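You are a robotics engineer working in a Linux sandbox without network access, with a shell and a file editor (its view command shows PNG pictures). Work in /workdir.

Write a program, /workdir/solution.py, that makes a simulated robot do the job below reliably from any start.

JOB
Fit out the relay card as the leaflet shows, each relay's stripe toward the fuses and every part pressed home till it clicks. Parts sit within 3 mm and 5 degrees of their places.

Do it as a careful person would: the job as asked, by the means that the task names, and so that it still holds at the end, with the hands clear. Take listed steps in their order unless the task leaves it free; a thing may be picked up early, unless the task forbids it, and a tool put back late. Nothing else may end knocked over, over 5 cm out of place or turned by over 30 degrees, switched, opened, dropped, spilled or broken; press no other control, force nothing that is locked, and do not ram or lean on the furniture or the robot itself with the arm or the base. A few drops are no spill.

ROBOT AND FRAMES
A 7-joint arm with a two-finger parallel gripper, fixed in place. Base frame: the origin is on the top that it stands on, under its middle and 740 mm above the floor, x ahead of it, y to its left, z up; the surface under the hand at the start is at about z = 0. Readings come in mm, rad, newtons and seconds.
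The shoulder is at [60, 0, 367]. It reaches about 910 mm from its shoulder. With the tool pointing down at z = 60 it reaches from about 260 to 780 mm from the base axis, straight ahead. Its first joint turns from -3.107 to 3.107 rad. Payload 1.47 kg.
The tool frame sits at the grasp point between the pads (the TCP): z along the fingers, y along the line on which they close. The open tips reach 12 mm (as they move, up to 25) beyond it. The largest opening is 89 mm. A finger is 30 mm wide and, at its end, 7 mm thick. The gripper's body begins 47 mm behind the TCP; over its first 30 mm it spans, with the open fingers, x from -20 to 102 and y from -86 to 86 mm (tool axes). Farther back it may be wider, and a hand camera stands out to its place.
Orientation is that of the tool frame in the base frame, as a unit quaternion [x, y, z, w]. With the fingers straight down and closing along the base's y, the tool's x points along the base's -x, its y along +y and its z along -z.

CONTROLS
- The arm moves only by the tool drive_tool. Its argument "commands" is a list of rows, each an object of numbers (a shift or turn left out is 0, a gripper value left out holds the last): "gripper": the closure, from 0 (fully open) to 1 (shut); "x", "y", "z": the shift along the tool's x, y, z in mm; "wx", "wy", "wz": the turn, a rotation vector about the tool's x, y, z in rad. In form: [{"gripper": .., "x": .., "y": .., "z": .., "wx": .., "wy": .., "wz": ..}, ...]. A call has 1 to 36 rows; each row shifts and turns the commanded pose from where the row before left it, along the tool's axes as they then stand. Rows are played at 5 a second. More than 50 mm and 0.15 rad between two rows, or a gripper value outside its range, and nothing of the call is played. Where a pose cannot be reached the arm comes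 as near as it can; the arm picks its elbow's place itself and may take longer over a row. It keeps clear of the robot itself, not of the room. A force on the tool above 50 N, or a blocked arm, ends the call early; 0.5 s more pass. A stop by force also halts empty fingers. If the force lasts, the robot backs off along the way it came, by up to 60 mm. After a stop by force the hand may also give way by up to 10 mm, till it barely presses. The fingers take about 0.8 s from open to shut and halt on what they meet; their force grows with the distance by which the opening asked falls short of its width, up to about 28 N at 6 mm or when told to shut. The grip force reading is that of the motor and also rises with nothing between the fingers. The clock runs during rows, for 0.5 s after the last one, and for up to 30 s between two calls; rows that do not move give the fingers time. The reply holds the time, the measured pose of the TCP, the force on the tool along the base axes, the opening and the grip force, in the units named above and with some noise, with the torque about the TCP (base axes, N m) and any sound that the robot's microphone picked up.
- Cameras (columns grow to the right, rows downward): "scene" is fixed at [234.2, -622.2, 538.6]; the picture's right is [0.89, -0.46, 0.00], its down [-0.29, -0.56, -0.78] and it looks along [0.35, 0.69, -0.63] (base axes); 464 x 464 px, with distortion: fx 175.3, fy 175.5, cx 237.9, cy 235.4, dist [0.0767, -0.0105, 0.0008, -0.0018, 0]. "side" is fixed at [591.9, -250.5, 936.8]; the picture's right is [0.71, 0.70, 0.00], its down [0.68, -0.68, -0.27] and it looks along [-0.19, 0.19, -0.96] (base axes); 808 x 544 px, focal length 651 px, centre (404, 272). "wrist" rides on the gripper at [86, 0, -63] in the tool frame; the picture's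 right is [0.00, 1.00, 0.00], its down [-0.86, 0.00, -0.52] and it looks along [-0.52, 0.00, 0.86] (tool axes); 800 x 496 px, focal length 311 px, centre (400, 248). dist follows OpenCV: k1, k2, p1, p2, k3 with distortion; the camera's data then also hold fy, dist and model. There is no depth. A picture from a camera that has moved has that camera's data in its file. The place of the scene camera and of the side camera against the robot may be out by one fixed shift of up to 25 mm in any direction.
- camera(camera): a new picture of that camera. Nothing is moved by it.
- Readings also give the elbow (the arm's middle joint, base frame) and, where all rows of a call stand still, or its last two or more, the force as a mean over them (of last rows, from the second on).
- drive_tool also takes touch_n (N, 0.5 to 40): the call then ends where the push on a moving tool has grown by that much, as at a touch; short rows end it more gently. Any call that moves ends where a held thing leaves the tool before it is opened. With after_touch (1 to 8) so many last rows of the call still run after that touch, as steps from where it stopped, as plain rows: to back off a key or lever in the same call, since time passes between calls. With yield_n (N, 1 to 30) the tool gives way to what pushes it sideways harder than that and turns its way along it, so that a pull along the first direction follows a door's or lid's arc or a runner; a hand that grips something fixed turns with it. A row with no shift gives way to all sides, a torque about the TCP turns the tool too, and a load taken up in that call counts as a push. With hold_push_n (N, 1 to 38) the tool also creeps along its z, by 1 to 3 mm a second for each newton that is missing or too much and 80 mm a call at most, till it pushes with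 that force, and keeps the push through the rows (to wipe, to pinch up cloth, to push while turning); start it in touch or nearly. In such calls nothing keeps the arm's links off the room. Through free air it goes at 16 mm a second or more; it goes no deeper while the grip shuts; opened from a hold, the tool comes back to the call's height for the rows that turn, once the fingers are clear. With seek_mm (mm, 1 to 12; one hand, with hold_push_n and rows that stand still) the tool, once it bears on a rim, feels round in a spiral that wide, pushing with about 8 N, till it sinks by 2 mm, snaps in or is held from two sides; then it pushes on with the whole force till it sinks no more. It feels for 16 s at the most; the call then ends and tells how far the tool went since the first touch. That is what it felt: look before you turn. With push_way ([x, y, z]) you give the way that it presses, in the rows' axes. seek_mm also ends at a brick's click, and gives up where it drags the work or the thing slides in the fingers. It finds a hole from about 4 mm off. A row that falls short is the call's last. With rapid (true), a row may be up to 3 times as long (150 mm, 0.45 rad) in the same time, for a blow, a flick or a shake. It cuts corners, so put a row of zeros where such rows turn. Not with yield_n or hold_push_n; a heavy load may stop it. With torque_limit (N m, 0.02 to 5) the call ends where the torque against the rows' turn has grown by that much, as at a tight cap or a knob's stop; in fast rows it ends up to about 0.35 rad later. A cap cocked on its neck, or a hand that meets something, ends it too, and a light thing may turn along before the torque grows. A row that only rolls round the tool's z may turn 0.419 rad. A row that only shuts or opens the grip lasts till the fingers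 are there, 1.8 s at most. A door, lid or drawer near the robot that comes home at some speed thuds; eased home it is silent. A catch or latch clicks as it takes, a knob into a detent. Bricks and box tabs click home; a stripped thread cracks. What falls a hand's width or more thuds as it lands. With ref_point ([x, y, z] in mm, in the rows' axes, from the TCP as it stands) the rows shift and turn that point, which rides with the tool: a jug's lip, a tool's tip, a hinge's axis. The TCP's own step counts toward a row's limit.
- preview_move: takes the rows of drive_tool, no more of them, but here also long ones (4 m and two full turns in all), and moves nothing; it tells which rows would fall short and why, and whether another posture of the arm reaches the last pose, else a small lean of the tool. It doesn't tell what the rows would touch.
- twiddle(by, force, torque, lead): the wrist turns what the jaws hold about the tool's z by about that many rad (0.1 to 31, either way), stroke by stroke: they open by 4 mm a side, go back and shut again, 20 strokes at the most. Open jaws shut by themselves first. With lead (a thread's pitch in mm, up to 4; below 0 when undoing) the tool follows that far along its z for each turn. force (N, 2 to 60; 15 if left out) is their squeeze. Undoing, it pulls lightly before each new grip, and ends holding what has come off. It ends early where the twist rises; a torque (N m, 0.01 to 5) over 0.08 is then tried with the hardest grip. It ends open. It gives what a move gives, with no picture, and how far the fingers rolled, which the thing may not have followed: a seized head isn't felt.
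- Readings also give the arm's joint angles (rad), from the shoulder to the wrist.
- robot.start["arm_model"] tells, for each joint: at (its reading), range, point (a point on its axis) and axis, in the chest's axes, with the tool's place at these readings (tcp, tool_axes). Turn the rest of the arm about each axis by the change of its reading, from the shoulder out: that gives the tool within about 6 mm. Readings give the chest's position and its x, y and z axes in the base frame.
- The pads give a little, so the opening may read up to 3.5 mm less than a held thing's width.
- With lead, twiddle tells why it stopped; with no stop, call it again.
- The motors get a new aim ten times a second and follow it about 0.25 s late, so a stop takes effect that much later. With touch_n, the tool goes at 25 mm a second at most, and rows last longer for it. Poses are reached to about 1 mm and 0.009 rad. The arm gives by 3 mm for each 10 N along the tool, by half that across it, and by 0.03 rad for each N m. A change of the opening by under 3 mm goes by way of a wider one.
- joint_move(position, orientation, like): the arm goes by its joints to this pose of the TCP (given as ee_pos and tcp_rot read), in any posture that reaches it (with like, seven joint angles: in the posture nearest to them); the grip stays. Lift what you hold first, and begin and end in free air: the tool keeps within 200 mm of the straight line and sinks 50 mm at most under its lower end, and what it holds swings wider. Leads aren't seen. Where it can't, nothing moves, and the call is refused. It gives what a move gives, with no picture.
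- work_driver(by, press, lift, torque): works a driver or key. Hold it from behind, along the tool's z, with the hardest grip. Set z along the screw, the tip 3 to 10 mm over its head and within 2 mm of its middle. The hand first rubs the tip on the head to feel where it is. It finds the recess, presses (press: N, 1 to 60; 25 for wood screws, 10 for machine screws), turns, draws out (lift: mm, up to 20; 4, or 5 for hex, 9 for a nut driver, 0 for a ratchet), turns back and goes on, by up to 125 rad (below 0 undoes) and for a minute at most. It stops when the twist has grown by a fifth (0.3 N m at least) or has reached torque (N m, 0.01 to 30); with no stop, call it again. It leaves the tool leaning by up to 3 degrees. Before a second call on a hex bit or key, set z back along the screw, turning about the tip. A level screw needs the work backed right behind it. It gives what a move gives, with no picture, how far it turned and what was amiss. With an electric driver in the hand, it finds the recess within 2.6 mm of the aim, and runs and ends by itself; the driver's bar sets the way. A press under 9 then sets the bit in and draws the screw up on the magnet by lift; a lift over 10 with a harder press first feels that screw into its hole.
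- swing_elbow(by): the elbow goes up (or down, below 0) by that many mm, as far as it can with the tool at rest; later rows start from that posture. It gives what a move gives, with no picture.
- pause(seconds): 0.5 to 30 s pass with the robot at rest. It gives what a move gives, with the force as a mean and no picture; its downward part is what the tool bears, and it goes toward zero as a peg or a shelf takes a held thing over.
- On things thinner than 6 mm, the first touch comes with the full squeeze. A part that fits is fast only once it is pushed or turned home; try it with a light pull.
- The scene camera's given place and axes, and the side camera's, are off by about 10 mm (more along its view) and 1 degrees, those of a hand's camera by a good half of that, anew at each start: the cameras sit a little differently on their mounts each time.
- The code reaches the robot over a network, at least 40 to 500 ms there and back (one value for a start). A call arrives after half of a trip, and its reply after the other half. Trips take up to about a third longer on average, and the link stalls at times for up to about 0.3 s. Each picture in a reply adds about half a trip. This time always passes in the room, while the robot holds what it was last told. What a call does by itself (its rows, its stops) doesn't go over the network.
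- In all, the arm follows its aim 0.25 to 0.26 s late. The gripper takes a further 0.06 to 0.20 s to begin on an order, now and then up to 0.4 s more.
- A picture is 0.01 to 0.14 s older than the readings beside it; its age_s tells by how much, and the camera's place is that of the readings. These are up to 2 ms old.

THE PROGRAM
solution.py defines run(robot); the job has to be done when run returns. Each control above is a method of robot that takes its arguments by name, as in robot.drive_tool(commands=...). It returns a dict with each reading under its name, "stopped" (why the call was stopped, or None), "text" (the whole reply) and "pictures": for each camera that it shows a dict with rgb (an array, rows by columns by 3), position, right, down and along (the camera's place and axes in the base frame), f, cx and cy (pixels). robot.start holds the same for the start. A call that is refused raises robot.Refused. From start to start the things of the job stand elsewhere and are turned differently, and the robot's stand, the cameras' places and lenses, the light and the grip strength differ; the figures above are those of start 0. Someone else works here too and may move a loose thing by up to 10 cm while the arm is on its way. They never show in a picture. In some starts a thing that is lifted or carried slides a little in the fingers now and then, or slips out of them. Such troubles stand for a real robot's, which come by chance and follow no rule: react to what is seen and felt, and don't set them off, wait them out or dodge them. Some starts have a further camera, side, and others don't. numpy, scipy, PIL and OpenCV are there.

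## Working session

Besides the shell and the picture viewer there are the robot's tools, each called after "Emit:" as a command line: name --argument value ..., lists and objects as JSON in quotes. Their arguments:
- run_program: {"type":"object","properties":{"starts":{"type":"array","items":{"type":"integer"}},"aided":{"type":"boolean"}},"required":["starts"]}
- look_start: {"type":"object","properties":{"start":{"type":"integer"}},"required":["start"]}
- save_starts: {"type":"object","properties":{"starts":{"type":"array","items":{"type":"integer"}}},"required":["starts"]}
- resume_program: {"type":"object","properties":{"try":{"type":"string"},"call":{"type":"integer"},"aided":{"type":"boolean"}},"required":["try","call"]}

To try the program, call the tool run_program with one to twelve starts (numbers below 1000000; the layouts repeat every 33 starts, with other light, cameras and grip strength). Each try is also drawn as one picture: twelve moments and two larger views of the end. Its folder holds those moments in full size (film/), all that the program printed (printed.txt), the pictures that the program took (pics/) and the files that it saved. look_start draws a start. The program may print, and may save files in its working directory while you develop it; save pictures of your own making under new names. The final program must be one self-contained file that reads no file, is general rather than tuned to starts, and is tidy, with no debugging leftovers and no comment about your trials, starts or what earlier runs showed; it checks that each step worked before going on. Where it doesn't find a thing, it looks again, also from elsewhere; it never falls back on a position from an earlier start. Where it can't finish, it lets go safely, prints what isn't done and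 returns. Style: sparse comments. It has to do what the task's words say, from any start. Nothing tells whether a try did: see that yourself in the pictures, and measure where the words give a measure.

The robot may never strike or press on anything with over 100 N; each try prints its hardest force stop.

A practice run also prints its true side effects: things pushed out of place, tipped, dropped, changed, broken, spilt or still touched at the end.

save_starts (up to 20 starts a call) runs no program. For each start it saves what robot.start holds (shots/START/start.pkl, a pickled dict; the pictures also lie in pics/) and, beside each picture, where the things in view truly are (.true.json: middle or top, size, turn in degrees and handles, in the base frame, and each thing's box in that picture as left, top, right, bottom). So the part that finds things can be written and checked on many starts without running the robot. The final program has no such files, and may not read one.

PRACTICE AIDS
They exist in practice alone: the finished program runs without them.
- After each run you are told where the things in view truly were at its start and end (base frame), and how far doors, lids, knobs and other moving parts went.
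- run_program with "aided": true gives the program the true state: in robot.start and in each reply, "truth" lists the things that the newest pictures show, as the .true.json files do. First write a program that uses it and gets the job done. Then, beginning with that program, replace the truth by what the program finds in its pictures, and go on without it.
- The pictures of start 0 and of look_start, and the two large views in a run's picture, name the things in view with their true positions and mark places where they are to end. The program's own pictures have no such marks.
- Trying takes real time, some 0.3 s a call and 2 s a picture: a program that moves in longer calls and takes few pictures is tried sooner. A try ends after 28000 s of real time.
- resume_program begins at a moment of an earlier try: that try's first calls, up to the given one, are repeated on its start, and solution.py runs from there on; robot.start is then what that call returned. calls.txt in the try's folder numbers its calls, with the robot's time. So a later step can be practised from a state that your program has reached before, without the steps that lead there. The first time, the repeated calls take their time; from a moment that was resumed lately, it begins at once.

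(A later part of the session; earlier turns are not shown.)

```bash
cd /workdir/dev; ls; wc -l src/*.py; cat src/f_job.py
```

```text
a.jpg
b.jpg
base0.py
build.sh
cal.pkl
card.py
carry.pkl
data.py
drops.pkl
err.pkl
fake.py
fit.txt
fit0.py
fits.pkl
hand.pkl
kin0.py
layouts.py
leaf.pkl
lib.py
lint.py
m1.py
m2.py
m3.py
m4.py
m5.py
m_side_0.jpg
m_side_1.jpg
m_side_2.jpg
m_wrist_0.jpg
m_wrist_1.jpg
m_wrist_2.jpg
p1.txt
p2.txt
rl.py
spot.txt
src
src_v1
src_v2
src_v3
src_v4
sub.py
t.py
t_board.py
t_cal.py
t_card.py
t_carry.py
t_carry2.py
t_carry3.py
t_dims.py
t_drag.py
t_drags.py
t_drop.py
t_dropplan.py
t_err.py
t_fit.py
t_grey.py
t_hand.py
t_hand2.py
t_hand3.py
t_hand4.py
t_hunt.py
t_ins.py
t_leaf.py
t_leaf2.py
t_leaf3.py
t_mem.py
t_ortho.py
t_peck.py
t_plan.py
t_short.py
t_show.py
t_spot.py
t_stuck.py
t_tex.py
t_tex2.py
t_tilt.py
t_true.py
tr.sh
truth.py
x1.pkl
x2.pkl
x3.pkl
x4.pkl
x5.pkl
x_collect.py
x_debug.py
x_exp.py
x_inject.py
x_resume.py
  150 src/a_geom.py
  106 src/b_things.py
  257 src/c_arm.py
  377 src/d_see.py
  288 src/e_plan.py
  467 src/f_job.py
 1645 total


# ---------------------------------------------------------------- the job

class Lookout:
    """Keeps the scene up to date with the hand camera."""

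    def __init__(self, robot, arm):
        self.robot, self.arm = robot, arm
        self.listed = self.mount = inv(arm.pose) @ View(robot.start['pictures']['wrist']).pose
        self.scene = self.white = None
        self.rng = np.random.default_rng(3)

    def snap(self):
        reply = self.robot.camera(camera='wrist')
        self.arm.listen(reply)
        view = View(reply['pictures']['wrist'], self.white)
        view.hand = frame((view.pose @ inv(self.listed))[:3, :3], self.arm.pose[:3, 3])
        view.pose, view.blinds = view.hand @ self.mount, [(view.hand, fingers(self.arm.gap))]
        return view

    def look(self, target, span, earlier=(), slant=.5, roll=0):
        """A view of the target from about this far and this slant, unlike the earlier ones."""
        tilt, side, heading, far = grid([.15, .4, .6, .85], (np.arange(12) + self.rng.random()) * np.pi / 6,
                                        (np.arange(8) + self.rng.random()) * np.pi / 4, [1, 1.35, 1.9]).T
        along = -np.stack([np.sin(tilt) * np.cos(side), np.sin(tilt) * np.sin(side), np.cos(tilt)], 1)
        right = unit(np.cross(rot(heading[:, None] * Z)[:, :, 0], along))
        eyes = frame(np.stack([right, np.cross(along, right), along], -1), target - span * far[:, None] * along)
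        hands, solids = eyes @ inv(self.mount), self.scene.solids() + [(frame(), [box(2000, 2000, (0, 48))])]
        cost = 4 * (tilt - slant) ** 2 + 1.5 * (1 + hands[:, 2, 2]) + 4 * (far - 1)
        for v in earlier:
            apart = norm(along - unit(target - v.eye))
            cost += 3 * np.exp(-(apart / .6) ** 2) + 6 * np.exp(-(apart / .3) ** 2)
            cost += roll * np.exp(-norm(rotvec(eyes @ inv(v.pose))) ** 2)
        cost += 8 * hidden(target - 25 * along, eyes[:, :3, 3], self.scene.things())
        cost[(lean(hands) > 1.15) | (clearance(hands, self.arm.boxes, solids, 20.) < 20)] = np.inf
        order = ranked(cost)
        for batch in np.split(order, range(160, len(order), 160)) if len(order) else ():
            q, effort = self.arm.kin.solve(hands[batch], solids)
            for k in ranked(cost[batch] + effort + (.05 if roll else .3) * norm(q - self.arm.q))[:3]:
                with contextlib.suppress(Unreachable):
                    self.arm.travel(hands[batch[k]], q[k], solids)
                    return self.snap()
        raise Trouble('there is nowhere to look from')

    def looks(self, target, span, count, **how):
        if self.arm.gap < 80:
            self.arm.rise()
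            self.arm.grip(OPEN)
        views = []
        for _ in range(count):
            views.append(self.look(target, span, views, **how))
        return views

    def glances(self):
        """Views in which the board may show: those of the start, then some from the raised hand."""
        yield View(self.robot.start['pictures']['scene'])
        if 'side' in self.robot.start['pictures']:
            yield View(self.robot.start['pictures']['side'])
        hands = flat(0, 0, 0, [0, -.7, .7, -1.4, 1.4]) @ frame(rot(np.pi * Y), (340, 0, 380)) @ flat(0, 0, 0, np.pi / 2)
        for hand, q, cost in zip(hands, *self.arm.kin.solve(hands, BASE)):
            if np.isfinite(cost):
                self.arm.travel(hand, q, BASE)
                yield self.snap()

    def orient(self):
        """Finds the board, then measures the card and, on it, how the hand camera sits."""
        for glance in self.glances():
            board, fit = find_board(glance)
            if fit > .35:
                self.scene = Scene(self.arm.kin, board)
                overview, = self.looks(at(board, 20 * Z), 440, 1, slant=.15)
                board, fit = find_board(overview)
            if fit > .35:
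                self.white, self.scene = overview.white, Scene(self.arm.kin, board, 15)
                views = self.looks(at(board, 30 * Z), 230, 5, roll=3)
                card, mount = calibrate(board, self.mount, views, BASE)
                if sorted(agreement(CARD, card, [v], BASE) for v in views)[1] > .42:
                    self.mount, self.scene = mount, Scene(self.arm.kin, card, 10)
                    return
        raise Trouble('the card is not to be found')

    def follow_card(self, views, *but, slack=3.):
        """Updates the card's place, as it may slide; tells whether the views agree with it."""
        scene, solids = self.scene, self.scene.things(*but, card=False)
        slack = slack, slack, 1e-3, 1e-5, 1e-5, slack / 100
        card = refine(CARD, scene.card, views, solids, (4, 3, 2, 1.5, 1.5), slack)
        found = agreement(CARD, card, views, solids) > .33
        if found:
            scene.move_card(card)
        return found

    def seek_card(self):
        scene = self.scene
        views = self.looks(at(scene.card, 30 * Z), 300, 2)
        steps = grid(*[np.arange(-120, 121, 6)] * 2, [0], [0], [0], np.arange(-.6, .61, .05))
        tries = nudged(scene.card, steps)
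        tries = tries[np.argsort(-rate(ROUGH_CARD, tries, views[:1], 4.))[:20]]
        scene.move_card(climb(tries, lambda T: rate(CARD, T, views, 1.5), [3, 3, 0, 0, 0, .03])[0][0])
        if not self.follow_card(views):
            raise Trouble('the card is not to be found')

    def survey(self, vary=True):
        """Looks over the whole work place for the leaflet and the loose parts."""
        scene, views = self.scene, []
        for x in -260, 0, 260:
            aside = vary * self.rng.normal(size=3) * [50, 60, 0]
            views += self.looks(at(scene.board, (x, 0, 15)) + aside, 370, 2, slant=.25)
        leaflet = find_leaflet(scene.board, views)
        if leaflet is not None:
            scene.leaflet = leaflet
        last = {p: p.pose for p in scene.loose() if p.pose is not None}
        for part, pose in last.items():
            if judge(part.kind, part.colour, pose[None], nearest(views, pose[:3, 3]), scene.solids(part))[0] < .5:
                part.pose = None
        self.hunt(views, layers(scene.board, 560, 340), .45, 1)
        for part in last:
            if part.pose is None:
                part.pose = last[part]

    def hunt(self, views, places, least, fewest):
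        """Gives each missing part the likeliest of the places, if the fewest views or more show it there."""
        scene = self.scene
        covers = scene.things(card=False)
        for colours in ['orange'], ['blue'], ['red'], ['yellow'], ['green'], ['white', 'grey']:
            missing, fits = [p for p in scene.loose() if p.pose is None and p.colour in colours], []
            if not missing:
                continue
            most = len(missing) + (1 if colours[0] in HUES else 4)
            spots = spot(colours[0], views, places, covers + [(scene.card, CARD.boxes[:2])], most)
            if any(p.tried or p.blanks for p in missing):
                on_card = spot(colours[0], views, places, covers, most + 3, alone=True)
                spots += [s for s in on_card if all(norm(s - t) > 10 for t in spots)]
            for place, part in itertools.product(spots, missing):
                if len(nearest(views, place)) >= fewest:
                    pose, score, _ = search(part.kind, part.colour, place, nearest(views, place), scene.solids(), 5)
                    doubt = .1 * min(4, count_near(part.blanks + part.misses, pose))
                    if score - doubt / 2 > least:
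                        fits.append((score - doubt, part, pose))
            for _, part, pose in sorted(fits, key=lambda fit: -fit[0]):
                others = [(p.pose, p.kind.boxes) for p in scene.parts if p.pose is not None]
                if part.pose is None and clearance(pose[None], part.kind.boxes[:1], others)[0] > -3:
                    part.pose = pose

    def identify(self, part, views):
        """Fits the part afresh around where it is thought to be, or gives that place up."""
        place, solids = part.pose[:3, 3], self.scene.solids(part)
        pose, score, second = search(part.kind, part.colour, place, views, solids, known=part.pose)
        if score - .15 * min(2, count_near(part.misses, pose)) > max(.55, .7 - .04 * len(part.blanks)):
            part.pose, part.sure = pose, score - second > .08
        else:
            part.pose = None
            part.blanks.append(place)

    def locate(self, part):
        """Measures the part and its neighbours from close by."""
        scene = self.scene
        for _ in range(7):
            if part.pose is None:
                self.survey()
            on_card = at(scene.card, (self.rng.uniform(-80, 80), 0, 40))
            place = on_card if part.pose is None else part.pose[:3, 3]
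            views = self.looks(place, 185, 3)
            if norm(place - scene.card[:3, 3]) < 130:
                self.follow_card(views, part)
            near = [p for p in scene.loose() if p.pose is not None and norm(p.pose[:3, 3] - place) < 90]
            for p in sorted(near, key=lambda p: p is not part):
                self.identify(p, views)
            found = part.pose is not None
            self.hunt(views, layers(frame(p=place * [1, 1, 0]), 160, 160), .62, 2)
            if found:
                return
        raise Trouble('it is not to be found')

    def confirm(self, part):
        """Whether one view from here shows the part where it is thought to be."""
        views, solids = [self.snap()], self.scene.solids(part)
        pose = refine(part.kind.shape, part.pose, views, solids, slack=(3, 3, .1, .01, .01, .2))
        return mismatch(pose, part.pose) < 3 and likeness(part.kind, part.colour, pose, views, solids) > .55

    def seated(self, part, views):
        """Whether the part sits right down in its socket, the right way round."""
        scene, kind = self.scene, part.kind
        solids = nearby(scene.solids(part), (scene.card @ part.seat)[:3, 3])
        yaws = np.arange(4 if kind is RELAY else 1) * np.pi / 2
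        tries = scene.card @ part.seat @ flat(0, 0, *grid([0, 2, 4, 7, 10], yaws).T)
        best = tries[rate(kind.shape, tries, views, 1.5, part.colour, solids).argmax()]
        part.pose = refine(kind.shape, best, views, solids)
        return scene.misfit(part) < 2.5 and likeness(kind, part.colour, part.pose, views, solids) > .55

    def inspect(self, parts):
        """Those of the parts that a close look doesn't show seated."""
        scene = self.scene
        views = self.looks(np.mean([(scene.card @ p.seat)[:3, 3] for p in parts], 0), 180 + 7 * len(parts), 3)
        if not self.follow_card(views):
            self.seek_card()
        return [p for p in parts if not self.seated(p, views)]


class Job:
    # Where to try for the socket: across the closing line of the fingers, where a part may slide, and along it.
    PECKS = [(0, 0), (0, 0), (1.8, 0), (-1.8, 0), (0, 1.5), (0, -1.5), (3.6, 0), (-3.6, 0),
             (1.5, 1.2), (-1.5, -1.2), (1.5, -1.2), (-1.5, 1.2), (5.2, 0), (-5.2, 0)]

    def __init__(self, robot):
        self.arm = Arm(robot)
        self.eye = Lookout(robot, self.arm)
        self.held = self.grip = self.first_grip = self.width = None

    @property
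    def scene(self):
        return self.eye.scene

    def hold(self, part, grip):
        self.held, self.grip, self.arm.load = part, grip, []
        if part:
            P = carry(grip, corners(part.kind.boxes))
            self.arm.load = [box(*zip(P.min(0), P.max(0)))]

    def pick(self, part, plan):
        arm, hand = self.arm, part.pose @ inv(plan.grip)
        part.tried.append(hand)
        arm.grip(plan.gap)
        arm.travel(shifted(hand, 50 * plan.way), plan.q, self.scene.solids())
        if (part.doubted is None or mismatch(part.doubted, part.pose) > 3) and not self.eye.confirm(part):
            part.doubted = part.pose
            part.tried.pop()
            raise Trouble('it is no longer where it was')
        try:
            self.approach(hand, plan.way)
            self.take(part, plan)
        except Trouble:
            if part.pose is not None:
                part.misses.append(part.pose[:3, 3])
            raise
        part.blanks, part.misses = [], []

    def approach(self, hand, way):
        arm = self.arm
        for height, step in (26, 5), (4, 4), (0, 2):
            arm.trim()
            if arm.line(shifted(hand, height * way), step, still=1, touch_n=4):
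                if norm((arm.pose - hand)[:3, 3]) > 3:
                    arm.line(shifted(arm.aim, 30 * way))
                    raise Trouble('something is in the way')
                arm.line(shifted(arm.aim, 1.2 * way))
                break

    def take(self, part, plan):
        """Shuts the fingers on the part and lifts it."""
        arm = self.arm
        grip = shifted(plan.grip, (inv(arm.pose) @ part.pose - plan.grip)[:3, 3] * [1, 0, 1])
        arm.grip(0)
        if not 5 < arm.gap < plan.width + 2.5:
            arm.grip(plan.gap)
            arm.line(shifted(arm.aim, 50 * plan.way))
            raise Trouble('the grip missed it')
        self.hold(part, grip)
        self.first_grip, self.width, part.pose = grip, plan.width, None
        if arm.line(shifted(arm.aim, 50 * plan.way), 5, touch_n=10) and arm.gap > 4:
            self.let_go(plan.gap)
            raise Trouble('it is caught on something')
        arm.check(None)

    def let_go(self, gap):
        """Takes the push off, opens the fingers and lifts them clear."""
        arm, part = self.arm, self.held
        if norm(arm.force) > 4:
            arm.line(frame(arm.aim[:3, :3], arm.pose[:3, 3]), still=1)
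        part.pose = arm.pose @ self.grip
        self.hold(None, None)
        arm.grip(gap)
        arm.line(shifted(arm.aim, 45 * unit(Z - arm.aim[2, 1] * arm.aim[:3, 1])), 10, still=1)

    def lower(self, hand):
        """Lowers the held part till it touches; tells whether it came about as far as expected."""
        arm = self.arm
        if not arm.line(shifted(hand, 4 * Z), 4, touch_n=3):
            arm.line(shifted(hand, -14 * Z), 1, touch_n=2.5)
        arm.check(None)
        return (arm.pose - hand)[2, 3] < 8

    def set_down(self):
        arm = self.arm
        for pose, q in itertools.islice(self.scene.places(self.held, self.grip, self.width), 3):
            with contextlib.suppress(Unreachable):
                arm.travel(shifted(pose @ inv(self.grip), 35 * Z), q, self.scene.solids())
                if self.lower(pose @ inv(self.grip)):
                    break
        else:
            self.lower(shifted(arm.aim, -Z * carry(arm.aim, corners(arm.boxes))[:, 2].min()))
        self.let_go(arm.gap + 12)

    def check_hold(self, slack):
        """Looks how the part sits in the fingers and where the card is."""
        view, part, blinds = self.eye.snap(), self.held, fingers(self.arm.gap - 3)
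        view.pose, view.blinds = self.eye.mount, [(frame(), blinds)]
        grip = in_hand(part.kind, part.colour, self.first_grip, view)
        if grip is None:
            raise Trouble('it sits badly in the fingers')
        self.hold(part, grip)
        view.pose, view.blinds = view.hand @ self.eye.mount, [(view.hand, blinds), (view.hand @ grip, part.kind.boxes)]
        return self.eye.follow_card([view], slack=slack)

    def insert(self, part):
        arm, scene, legs = self.arm, self.scene, part.kind.legs
        seat, q = scene.seating(part, self.grip, self.width)

        def hand(height):
            return shifted(scene.card @ seat @ inv(self.grip), height * Z)

        arm.travel(arm.raised(hand(0)), q, scene.solids())
        if not self.check_hold(3.):
            self.eye.seek_card()
            arm.travel(arm.raised(hand(0)), scene.seating(part, self.grip, self.width)[1], scene.solids())
        for across, along in self.PECKS:
            if np.isinf(scene.tightness(hand(0)[None], self.width, self.width + 9, scene.things(), .5)[0]):
                raise Trouble('it has slid too far in the fingers')
            arm.must(hand(legs + 14), 15, still=1)
            self.check_hold(.5)
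            closing = unit(arm.aim[:3, 1] * [1, 1, 0])
            aside = along * closing + across * np.cross(closing, Z)
            arm.settle(shifted(hand(legs + 3), aside), touch_n=12)
            arm.clicked = False
            arm.line(shifted(hand(-2), aside), 1.2, touch_n=9)
            arm.check(None)
            # Legs that enter meet the catch about 5 mm short of home; legs beside the socket meet nothing.
            entered = 2.8 < (arm.pose - hand(0))[2, 3] < legs / 2 + 3
            if (arm.clicked or entered) and self.drive_home(hand(0)[2, 3], legs):
                self.let_go(self.width + 9)
                part.clicked = arm.clicked
                return
            arm.must(shifted(hand(legs + 3), aside), still=1)
        raise Trouble('it will not go in')

    def drive_home(self, level, legs):
        """Pushes till it clicks; tells whether the part has at least got well into its socket."""
        arm = self.arm
        start, tool, home = arm.pose[2, 3], arm.aim[:3, 2], shifted(arm.aim, Z * (level - arm.aim[2, 3]))
        give = .15 * tool * -tool[2] - .3 * Z
        for force in 19, 27:
            if not arm.clicked:
                arm.line(shifted(home, force * give), 1, touch_n=max(3, force - arm.force[2]))
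        return arm.clicked or arm.pose[2, 3] < max(start - 2, level + legs - 4.5)

    def press(self, part):
        """Pushes a part that stands in its socket home with the shut fingers, most on its higher side."""
        arm, scene, seat = self.arm, self.scene, self.scene.card @ part.seat
        heading, tilt = grid(np.arange(8) * np.pi / 4, [0, -.3, .3]).T
        x, y = (-10 * (inv(seat) @ part.pose)[:2, 2]).clip(-.5, .5) * part.kind.half[:2]
        hands = seat @ flat(x, y, part.kind.half[2], heading) @ fingertip(tilt)
        q, effort = arm.kin.solve(hands, scene.solids())
        part.presses += 1
        for k in ranked(effort + 10 * np.abs(tilt) + scene.tightness(hands, 0, 0, scene.things(part), 2))[:1]:
            arm.grip(0)
            arm.travel(shifted(hands[k], 25 * Z), q[k], scene.solids())
            arm.settle(shifted(hands[k], 14 * Z), touch_n=8)
            arm.clicked = False
            if arm.line(shifted(hands[k], -16 * Z), 1.2, touch_n=28):
                arm.line(shifted(arm.aim, -.3 * (32 - arm.force[2]) * Z), 2, still=8)
            arm.line(shifted(hands[k], 30 * Z), 15)
            part.clicked |= arm.clicked

    def stage(self, part, plan):
        self.pick(part, plan)
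        part.moves += 1
        self.set_down()

    def drag(self, part):
        """Bears lightly on the part with the shut fingers and slides it along."""
        arm = self.arm
        hand, shift, q = self.scene.stroke(part, self.eye.rng)
        part.misses.append(part.pose[:3, 3])
        arm.grip(0)
        arm.travel(shifted(hand, 40 * Z), q, self.scene.solids())
        arm.settle(shifted(hand, 12 * Z), 6, touch_n=4)
        if arm.line(shifted(hand, -4 * Z), 1, touch_n=3):
            arm.line(shifted(arm.aim, -.3 * (5 - arm.force[2]) * Z))
            arm.line(shifted(arm.aim, shift), 2, touch_n=9)
            part.pose = shifted(part.pose, (arm.pose - hand)[:3, 3] * [1, 1, 0])
        arm.rise()

    def make_room(self, part):
        """Moves a neighbour that keeps the fingers from the part, or else drags the part itself out."""
        scene = self.scene
        apart = {p: norm((p.pose - part.pose)[:3, 3]) for p in scene.loose() if p is not part and p.pose is not None}
        for other in sorted((p for p in apart if apart[p] < 60 and len(p.misses) < 2), key=apart.get):
            plan = scene.plan(other, False) or scene.plan(other, False, rough=True)
            if plan:
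                return self.stage(other, plan)
        self.drag(part)

    def attempt(self, part):
        """One round of looking and acting; tells whether the part is now home."""
        scene = self.scene
        self.eye.locate(part)
        part.clicked &= norm((part.pose - scene.card @ part.seat)[:3, 3]) < 9
        if part.clicked or scene.plugged(part) and part.presses < 2:
            self.press(part)
            return not self.eye.inspect([part]) and (part.clicked or part.presses > 1 and scene.misfit(part) < 1.2)
        part.presses = 0
        direct = plan = scene.plan(part, True) if part.sure or part.kind is not RELAY else None
        if direct is None or direct.cost > 7.5 + 2 * part.moves:
            plan = scene.plan(part, False) or direct or scene.plan(part, False, rough=True)
        if plan is None or count_near(part.misses, part.pose) % 3 == 2:
            self.make_room(part)
        elif plan is not direct:
            self.stage(part, plan)
        else:
            self.pick(part, plan)
            self.insert(part)
            if part.clicked:
                part.pose = scene.card @ part.seat
                return not self.eye.inspect([part]) and lean(FACES[-1] @ part.pose) < .04
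        return False

    def recover(self):
        """Puts down what is in the hand, or notes where it may have fallen."""
        arm = self.arm
        if self.held:
            arm.grip(0)
        if self.held and arm.gap < 4:
            place = (arm.pose @ self.grip)[:3, 3] * [1, 1, 0] + 20 * Z
            self.held.pose = frame(p=place + 22 * Z * (distance(place, [(self.scene.card, CARD.boxes)]) < 5))
            self.hold(None, None)
        arm.rise()
        if self.held:
            self.set_down()

    def fit(self, part):
        for n in range(9):
            try:
                self.recover()
                if n % 4 == 3:
                    self.eye.survey()
                if self.attempt(part):
                    part.home, part.pose = True, self.scene.card @ part.seat
                    return True
            except (Trouble, ValueError) as why:
                print(f'{part.name}: {why}')
        self.recover()
        return False

    def work(self):
        self.eye.orient()
        self.eye.survey(vary=False)
        for _ in range(3):
            for part in self.scene.loose():
                if not self.fit(part):
                    break
            fitted = [p for p in self.scene.parts if p.home]
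            for part in self.eye.inspect(fitted) if fitted else ():
                part.home = not self.eye.inspect([part])
            if not self.scene.loose():
                return


def run(robot):
    job = Job(robot)
    try:
        job.work()
    except (Trouble, ValueError) as why:
        print(f'Stopped: {why}.')
    with contextlib.suppress(Trouble, ValueError):
        job.recover()
    left = [p.name for p in job.scene.parts if not p.home] if job.scene else [step[0] for step in STEPS]
    print('Not fitted: ' + ', '.join(left) if left else 'All parts are fitted.')
```

```bash
cd /workdir/dev; cat src/e_plan.py
```

```text
# ---------------------------------------------------------------- the scene and the choice of grips

# A grip is the part's pose in the tool frame.
Plan = collections.namedtuple('Plan', 'cost grip width gap way q')
FACES = frame(rot(np.array([0 * Z, Y, -Y, X, -X, 2 * X]) * np.pi / 2))
# How unwelcome it is to leave a part upright, on each of its sides, or on its head.
RESTS = {RELAY: (0, 6, 6, 6, 6, 12), FUSE: (99, 0, 0, 8, 8, 10), SHORT: (0, 3, 3, 5, 5, 12), LONG: (0, 3, 3, 7, 7, 12)}


class Part:
    def __init__(self, name, kind, colour, x, y):
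        self.name, self.kind, self.colour = name, kind, colour
        self.seat = flat(x, y, SOCKETS[kind][2] + kind.half[2], 0)
        self.pose = self.doubted = None
        # Where it was looked for in vain, where grips on it failed, and the hand poses tried on it.
        self.blanks, self.misses, self.tried = [], [], []
        self.sure = self.clicked = self.home = False
        self.moves = self.presses = 0


def count_near(places, pose):
    return sum(norm(place - pose[:3, 3]) < 15 for place in places)


def lean(hands):
    return np.arccos(np.clip(-hands[..., 2, 2], -1, 1))


def fingertip(tilt):
    """Poses of the shut hand, pointing down but for the tilts, with its lowest edge at the origin."""
    return frame(rot((np.pi + tilt)[:, None] * Y)) @ frame(p=-15 * np.sign(tilt)[:, None] * X - reach(0) * Z)


def repeats(hands, tried):
    """What it costs to come again to hand poses like those tried before."""
    return sum(3 * np.exp(-(norm((hands - T)[:, :3, 3]) / 12) ** 2 - (norm(rotvec(hands @ inv(T))) / .35) ** 2)
               for T in tried)


@functools.cache
def holds(kind, axis):
    """Grips flush with the part's x or y faces: their width, the grips, what each costs, and its family."""
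    width, (wide, high) = 2 * kind.half[axis], kind.half[[1 - axis, 2]]
    x, z = grid(np.arange(-24, 25, 4), reach(width) + np.arange(-14, 18, .7)).T
    face = grid(np.linspace(-1, 1, 25)[1::2] * wide, [0], np.linspace(-1, 1, 25)[1::2] * high)
    found = []
    for step in range(48):
        grips = frame(rot((step / 24 + 1) * np.pi * Y), np.c_[x, 0 * x, z])
        P = carry(grips, face)
        touch = np.clip(np.minimum(15 - np.abs(P[..., 0]), reach(width) - P[..., 2]) + .5, 0, 1)
        area = touch.mean(1) * 4 * wide * high
        middle = touch @ face / (touch.sum(1, keepdims=True) + 1e-6)
        cost = 90 / (area + 1e-6) + np.abs(middle[:, 0]) / 5 + np.abs(middle[:, 2] - high / 4) / 10 + np.abs(x) / 60
        keep = area > 28
        found += [(grips[keep] @ flat(0, 0, 0, (k - axis) * np.pi / 2), cost[keep], np.full(keep.sum(), 4 * step + k))
                  for k in (1, 3)]
    return width, *map(np.concatenate, zip(*found))


def pinches(kind, pose):
    """Like holds, but level grips from any side, on corners or skewed faces: good enough to shift the part."""
    P, found = np.vstack([kind.shape.skin[::3], kind.shape.edge]) @ pose[:3, :3].T, []
    x, height = grid(np.arange(-28, 29, 2), P[:, 2].min() + np.array([1.2, 2, 4, 8, 14])).T
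    for family, (yaw, tilt) in enumerate(grid(np.arange(36) * np.pi / 18, np.radians(np.arange(-60, 61, 10)))):
        R = rot(yaw * Z) @ rot((np.pi + tilt) * Y)
        Q, tip = P @ R, (height - x * R[2, 0] + 15 * abs(R[2, 0])) / R[2, 2]
        inset = np.minimum(15 - np.abs(Q[:, 0] - x[:, None]), tip[:, None] - Q[:, 2])
        sides = []
        for y in Q[:, 1], -Q[:, 1]:
            inner, level, outer = (np.where(inset > margin, y, -99).max(1) for margin in (2, 0, -2))
            touch = (inset > 0) & (y > level[:, None] - .8)
            sides.append((level, (outer - inner) / 4, touch @ Q / (touch.sum(1, keepdims=True) + 1e-6)))
        level, slope, contact = map(np.array, zip(*sides))
        width = level.sum(0)
        askew = np.maximum(slope.max(0), norm((contact[0] - contact[1])[:, ::2]) / np.maximum(width, 1))
        cost = 4 + 8 * askew + norm(contact.mean(0)[:, ::2]) / 5 + 15 / (1 + (inset > 0).mean(1) * 50)
        for k in np.flatnonzero((askew < .36) & (width > 7)):
            hand = frame(R, pose[:3, 3] + R @ [x[k], (level[0, k] - level[1, k]) / 2, tip[k] - reach(width[k])])
            found.append((np.ceil(width[k] / 2) * 2, inv(hand) @ pose, cost[k], family))
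    widths, *columns = map(np.array, zip(*found)) if found else [[]]
    return [(width, *(column[widths == width] for column in columns)) for width in np.unique(widths)]


def resting(kind):
    """The part's poses as it lies at the origin on each of its faces."""
    return shifted(FACES, -Z * carry(FACES, corners(kind.boxes))[..., 2].min(1, keepdims=True))


def ranked(cost):
    """The indices of the finite costs, cheapest first."""
    return np.argsort(cost)[:np.isfinite(cost).sum()]


class Scene:
    """What is known to stand where."""

    def __init__(self, kin, card, doubt=80):
        self.kin, self.card, self.board, self.doubt = kin, card, card, doubt
        self.leaflet = None
        self.parts = [Part(*step) for step in STEPS]

    def loose(self):
        return [p for p in self.parts if not p.home]

    def move_card(self, card):
        self.card = card
        for p in self.parts:
            if p.home:
                p.pose = card @ p.seat

    def misfit(self, part):
        return mismatch(part.pose @ part.kind.turns, self.card @ part.seat).min()

    def plugged(self, part):
        """Whether the part stands with its legs in its socket."""
        local = inv(self.card @ part.seat) @ part.pose @ part.kind.turns
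        return (norm(at(local, -part.kind.half * Z)[0, :2]) < 2.5 and local[0, 2, 3] < part.kind.legs - 2
                and norm(rotvec(local)).min() < .2)

    def ground(self):
        return [(self.board, [box(2000, 2000, (-50, 0)), BOARD.boxes[0]])]

    def tall(self):
        """The robot's stand, the wall with its shelf, and the leaflet or the room in which it may be."""
        d = self.doubt
        room = [box(2000, (410 - d, 900), (0, 2000)), box(2000, (150 - d, 900), (680, 2000))]
        leaflet = self.leaflet, [box(213, (0, 200), (7, 306))]
        if self.leaflet is None:
            leaflet = self.board @ flat(0, 193 - d, 0, 0) @ SLOPE, [box(310 + d, (0, 200), (0, 315))]
        return BASE + [(self.board, room), leaflet]

    def things(self, *but, card=True):
        return (self.tall() + [(self.board, BOARD.boxes[1:])] + [(self.card, CARD.boxes)] * card
                + [(p.pose, p.kind.boxes) for p in self.parts if p.pose is not None and p not in but])

    def solids(self, *but):
        return self.ground() + self.things(*but)

    def tightness(self, hands, width, gap, things, least):
        """What it costs to bring the hand so near to things; infinite where it might touch them."""
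        cost = np.where(lean(hands) < 1.2, 0, np.inf)
        tips = fingers(gap, width)
        for boxes, solids, need, scale, weight in ((tips, self.ground(), least, .5, .3), (tips, things, least, 2, 2.5),
                                                   (palm(gap), self.ground() + things, 4, 4, 2)):
            i = np.flatnonzero(np.isfinite(cost))
            spare = clearance(hands[i], boxes, solids, need + 3 * scale) - need
            cost[i] += np.where(spare < 0, np.inf, weight * (np.exp(-spare / scale) - .05))
        return cost

    def landings(self, kind, grips, width):
        """For each grip and each face, the part's pose lying on it at the origin, and what that costs."""
        hands = resting(kind) @ inv(grips)[:, None]
        drop = np.maximum(0, np.maximum(*(need - carry(hands, corners(boxes))[..., 2].min(-1) for boxes, need in
                                          ((fingers(width + 10, width), .8), (palm(width + 10), 8)))))
        cost = RESTS[kind] + 2 * lean(hands) ** 2 + 3 * np.minimum(drop, 2) + drop / 2
        return shifted(resting(kind), drop[..., None] * Z), np.where(lean(hands) < 1.15, cost, np.inf)

    def way_out(self, part, grip, gap, things):
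        """A direction in which the open hand can come and the part can leave, if there is one."""
        hand, steps = part.pose @ inv(grip), np.array([[4], [10], [18], [28], [38], [50]])
        boxes = fingers(gap) + palm(gap)
        rub = min(clearance(part.pose[None], part.kind.boxes, things)[0], 1) - 1.5
        for way in unit(Z - hand[2, 1] * hand[:3, 1]), -hand[:3, 2]:
            path = shifted(hand, np.vstack([steps * way, 50 * way + 2 * steps * Z]))
            if (clearance(path, boxes, things).min() > .8 and way[2] > .3
                    and clearance(path @ grip, part.kind.boxes, things).min() > rub):
                return way
        return None

    def options(self, part, pose, direct, around, rough=False):
        """The best grips of all families, in batches of costs, grips, widths and openings, cheaper ones first."""
        kind, found = part.kind, []
        for width, grips, cost, family in pinches(kind, pose) if rough else (holds(kind, 0), holds(kind, 1)):
            hands = pose @ inv(grips)
            cost = cost + .7 * lean(hands) ** 2 + repeats(hands, part.tried)
            if direct:
                cost += 2.5 * lean(grips) ** 2 + 35 * (kind is RELAY) * np.maximum(0, lean(grips) - .55)
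            i = np.flatnonzero((lean(hands) < 1.2) & (lean(grips) < (1.1 if direct else 4)))
            i = i[clearance(hands[i], fingers(width + 6, width)[::4], self.ground(), 2.) >= 1]
            i = i[np.argsort(cost[i])]
            i = np.r_[i[:1500], i[1500::len(i) // 3000 + 1]]
            picks = np.array([self.tightness(hands[i], width, width + extra, around, 1) + charge
                              for extra, charge in ((14, 0), (6, 1.2))])
            free = np.isfinite(picks.min(0))
            i, picks, gaps = i[free], picks.min(0)[free], width + np.array([14, 6])[picks.argmin(0)[free]]
            for goal in self.card @ part.seat @ kind.turns if direct else [None]:
                if direct:
                    puts = self.tightness(goal @ inv(grips[i]), width, width + 9, self.things(part), 2.5)
                else:
                    puts = self.landings(kind, grips[i], width)[1].min(1)
                total = cost[i] + picks + puts
                best = ranked(total)[np.unique(family[i][ranked(total)], return_index=True)[1]]
                found += [(total[k], grips[i[k]], width, gaps[k], goal) for k in best]
        found.sort(key=lambda option: option[0])
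        for first in range(0, len(found), 60):
            cost, grips, widths, gaps, goals = map(np.array, zip(*found[first:first + 60]))
            effort = self.kin.solve(goals @ inv(grips), self.solids())[1] if direct else 0
            yield cost + .6 * effort, grips, widths, gaps

    def plan(self, part, direct, rough=False):
        """The best way to pick the part up: to go straight into its socket, or else to be set down better."""
        things = nearby(self.things(part), part.pose[:3, 3], 260)
        for cost, grips, widths, gaps in self.options(part, part.pose, direct, things, rough):
            hands = part.pose @ inv(grips)
            q, effort = self.kin.solve(hands, self.solids())
            cost = cost + .6 * effort
            for k in ranked(cost):
                way = self.way_out(part, grips[k], gaps[k], things)
                if way is not None and self.kin.rises(shifted(hands[k], 50 * way), q[k]):
                    return Plan(cost[k], grips[k], widths[k], gaps[k], way, q[k])
        return None

    def bearings(self, part, things, rng):
        """Poses in which the shut fingers bear on the part from above, and what each costs."""
        middle, body, heights = part.pose[:3, 3], [(part.pose, part.kind.boxes[:1])], np.arange(24, 0, -.5)
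        spots = middle + rng.uniform(-10, 10, (3000, 3)) * [1, 1, 0]
        spots = spots[distance(spots, body) < -2]
        yaws = rng.integers(16, size=len(spots)) * np.pi / 8 + rotvec(self.card)[2]
        hands = flat(*spots.T, yaws) @ fingertip(rng.integers(-2, 3, len(spots)) * .35)
        meets = np.array([clearance(shifted(hands, h * Z), fingers(0)[::4], body, 0.) < 0 for h in heights])
        hands = shifted(hands, heights[meets.argmax(0), None] * Z)
        cost = sum(self.tightness(shifted(hands, h * Z), 0, 0, things, .3) for h in (30, 12, 0)) / 6
        cost += norm(spots - middle) / 8
        best = np.argsort(cost)[:150]
        return hands[best], cost[best]

    def stroke(self, part, rng):
        """A hand pose and a shift that drag the part to a more open place, and the arm's posture."""
        things = nearby(self.things(part), part.pose[:3, 3], 260)
        hands, cost = self.bearings(part, things, rng)
        q, effort = self.kin.solve(hands, self.solids())
        ways = (self.card @ flat(0, 0, 0, np.arange(16) * np.pi / 8))[:, :3, 0]
        ring = part.pose[:3, 3] + 3 * Z + np.vstack([20 * ways, 30 * ways])
        cost, drags = (cost + .6 * effort)[:, None] + 3 * rng.random(16), []
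        for far in range(4, 49, 4):
            ends = shifted(hands[:, None], far * ways).reshape(-1, 4, 4)
            cost += self.tightness(ends, 0, 0, things, .3).reshape(-1, 16) / 10
            cost -= clearance(shifted(part.pose, 2 * Z + far * ways), part.kind.boxes, things, 0.) / 2
            total = cost + 16 * (distance(ring + far * ways[:, None], things) < 2).mean(1) + 60 / far + far / 25
            k, way = np.unravel_index(total.argmin(), total.shape)
            drags.append((total.min(), hands[k], far * ways[way], q[k]))
        cost, hand, shift, q = min(drags, key=lambda drag: drag[0])
        if np.isinf(cost):
            raise Trouble('there is no way to get at it')
        return hand, shift, q

    def seating(self, part, grip, width):
        """The way round in which the held part goes in best, and the arm's posture for it."""
        seats = part.seat @ part.kind.turns
        hands = self.card @ seats @ inv(grip)
        q, effort = self.kin.solve(hands, self.solids())
        for k in ranked(.6 * effort + self.tightness(hands, width, width + 9, self.things(), 1))[:1]:
            return seats[k], q[k]
        raise Trouble('it cannot go in as it is held')

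    def free_spots(self, part):
        """A few open spots on the board, and what each costs."""
        spots = carry(self.board, grid(np.arange(-290, 291, 20), np.arange(-75, 146, 20), [9]))
        room, chosen = distance(spots, self.things(part)), []
        cost = (np.abs(norm(spots[:, :2]) - 450) / 80 + 6 * np.exp(-room / 25) + np.where(room < 36, np.inf, 0)
                + 6 * np.exp(-distance(spots + 100 * Z, self.tall()) / 60))
        for k in ranked(cost):
            if len(chosen) < 5 and all(norm(spots[k] - spots[j]) > 80 for j in chosen):
                chosen.append(k)
        return spots[chosen], cost[chosen]

    def places(self, part, grip, width):
        """Poses in which to set the held part down for a good next grip, best first, with the arm's posture."""
        (spots, charges), things = self.free_spots(part), self.things(part)
        stands = np.concatenate([flat(*spot, np.arange(12) * np.pi / 6) for spot in spots])
        rests, costs = (a[0] for a in self.landings(part.kind, grip[None], width))
        for face in ranked(costs):
            poses, settled = stands @ rests[face], stands @ resting(part.kind)[face]
            q, effort = self.kin.solve(poses @ inv(grip), self.solids())
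            later = np.full(len(poses), 14.)
            for cost, grips, widths, _ in itertools.islice(self.options(part, settled[0], True, []), 1):
                for k in ranked(cost)[:10]:
                    hands = settled @ inv(grips[k])
                    later = np.minimum(later, cost[k] + .6 * self.kin.solve(hands, self.solids())[1]
                                       + self.tightness(hands, widths[k], widths[k] + 20, things, .5))
            cost = np.repeat(charges, 12) / 2 + effort / 3 + later
            used = set()
            for k in ranked(cost + self.tightness(poses @ inv(grip), width, width + 10, things, .3)):
                if k // 12 not in used and self.kin.rises(poses[k] @ inv(grip), q[k]):
                    used.add(k // 12)
                    yield poses[k], q[k]
```

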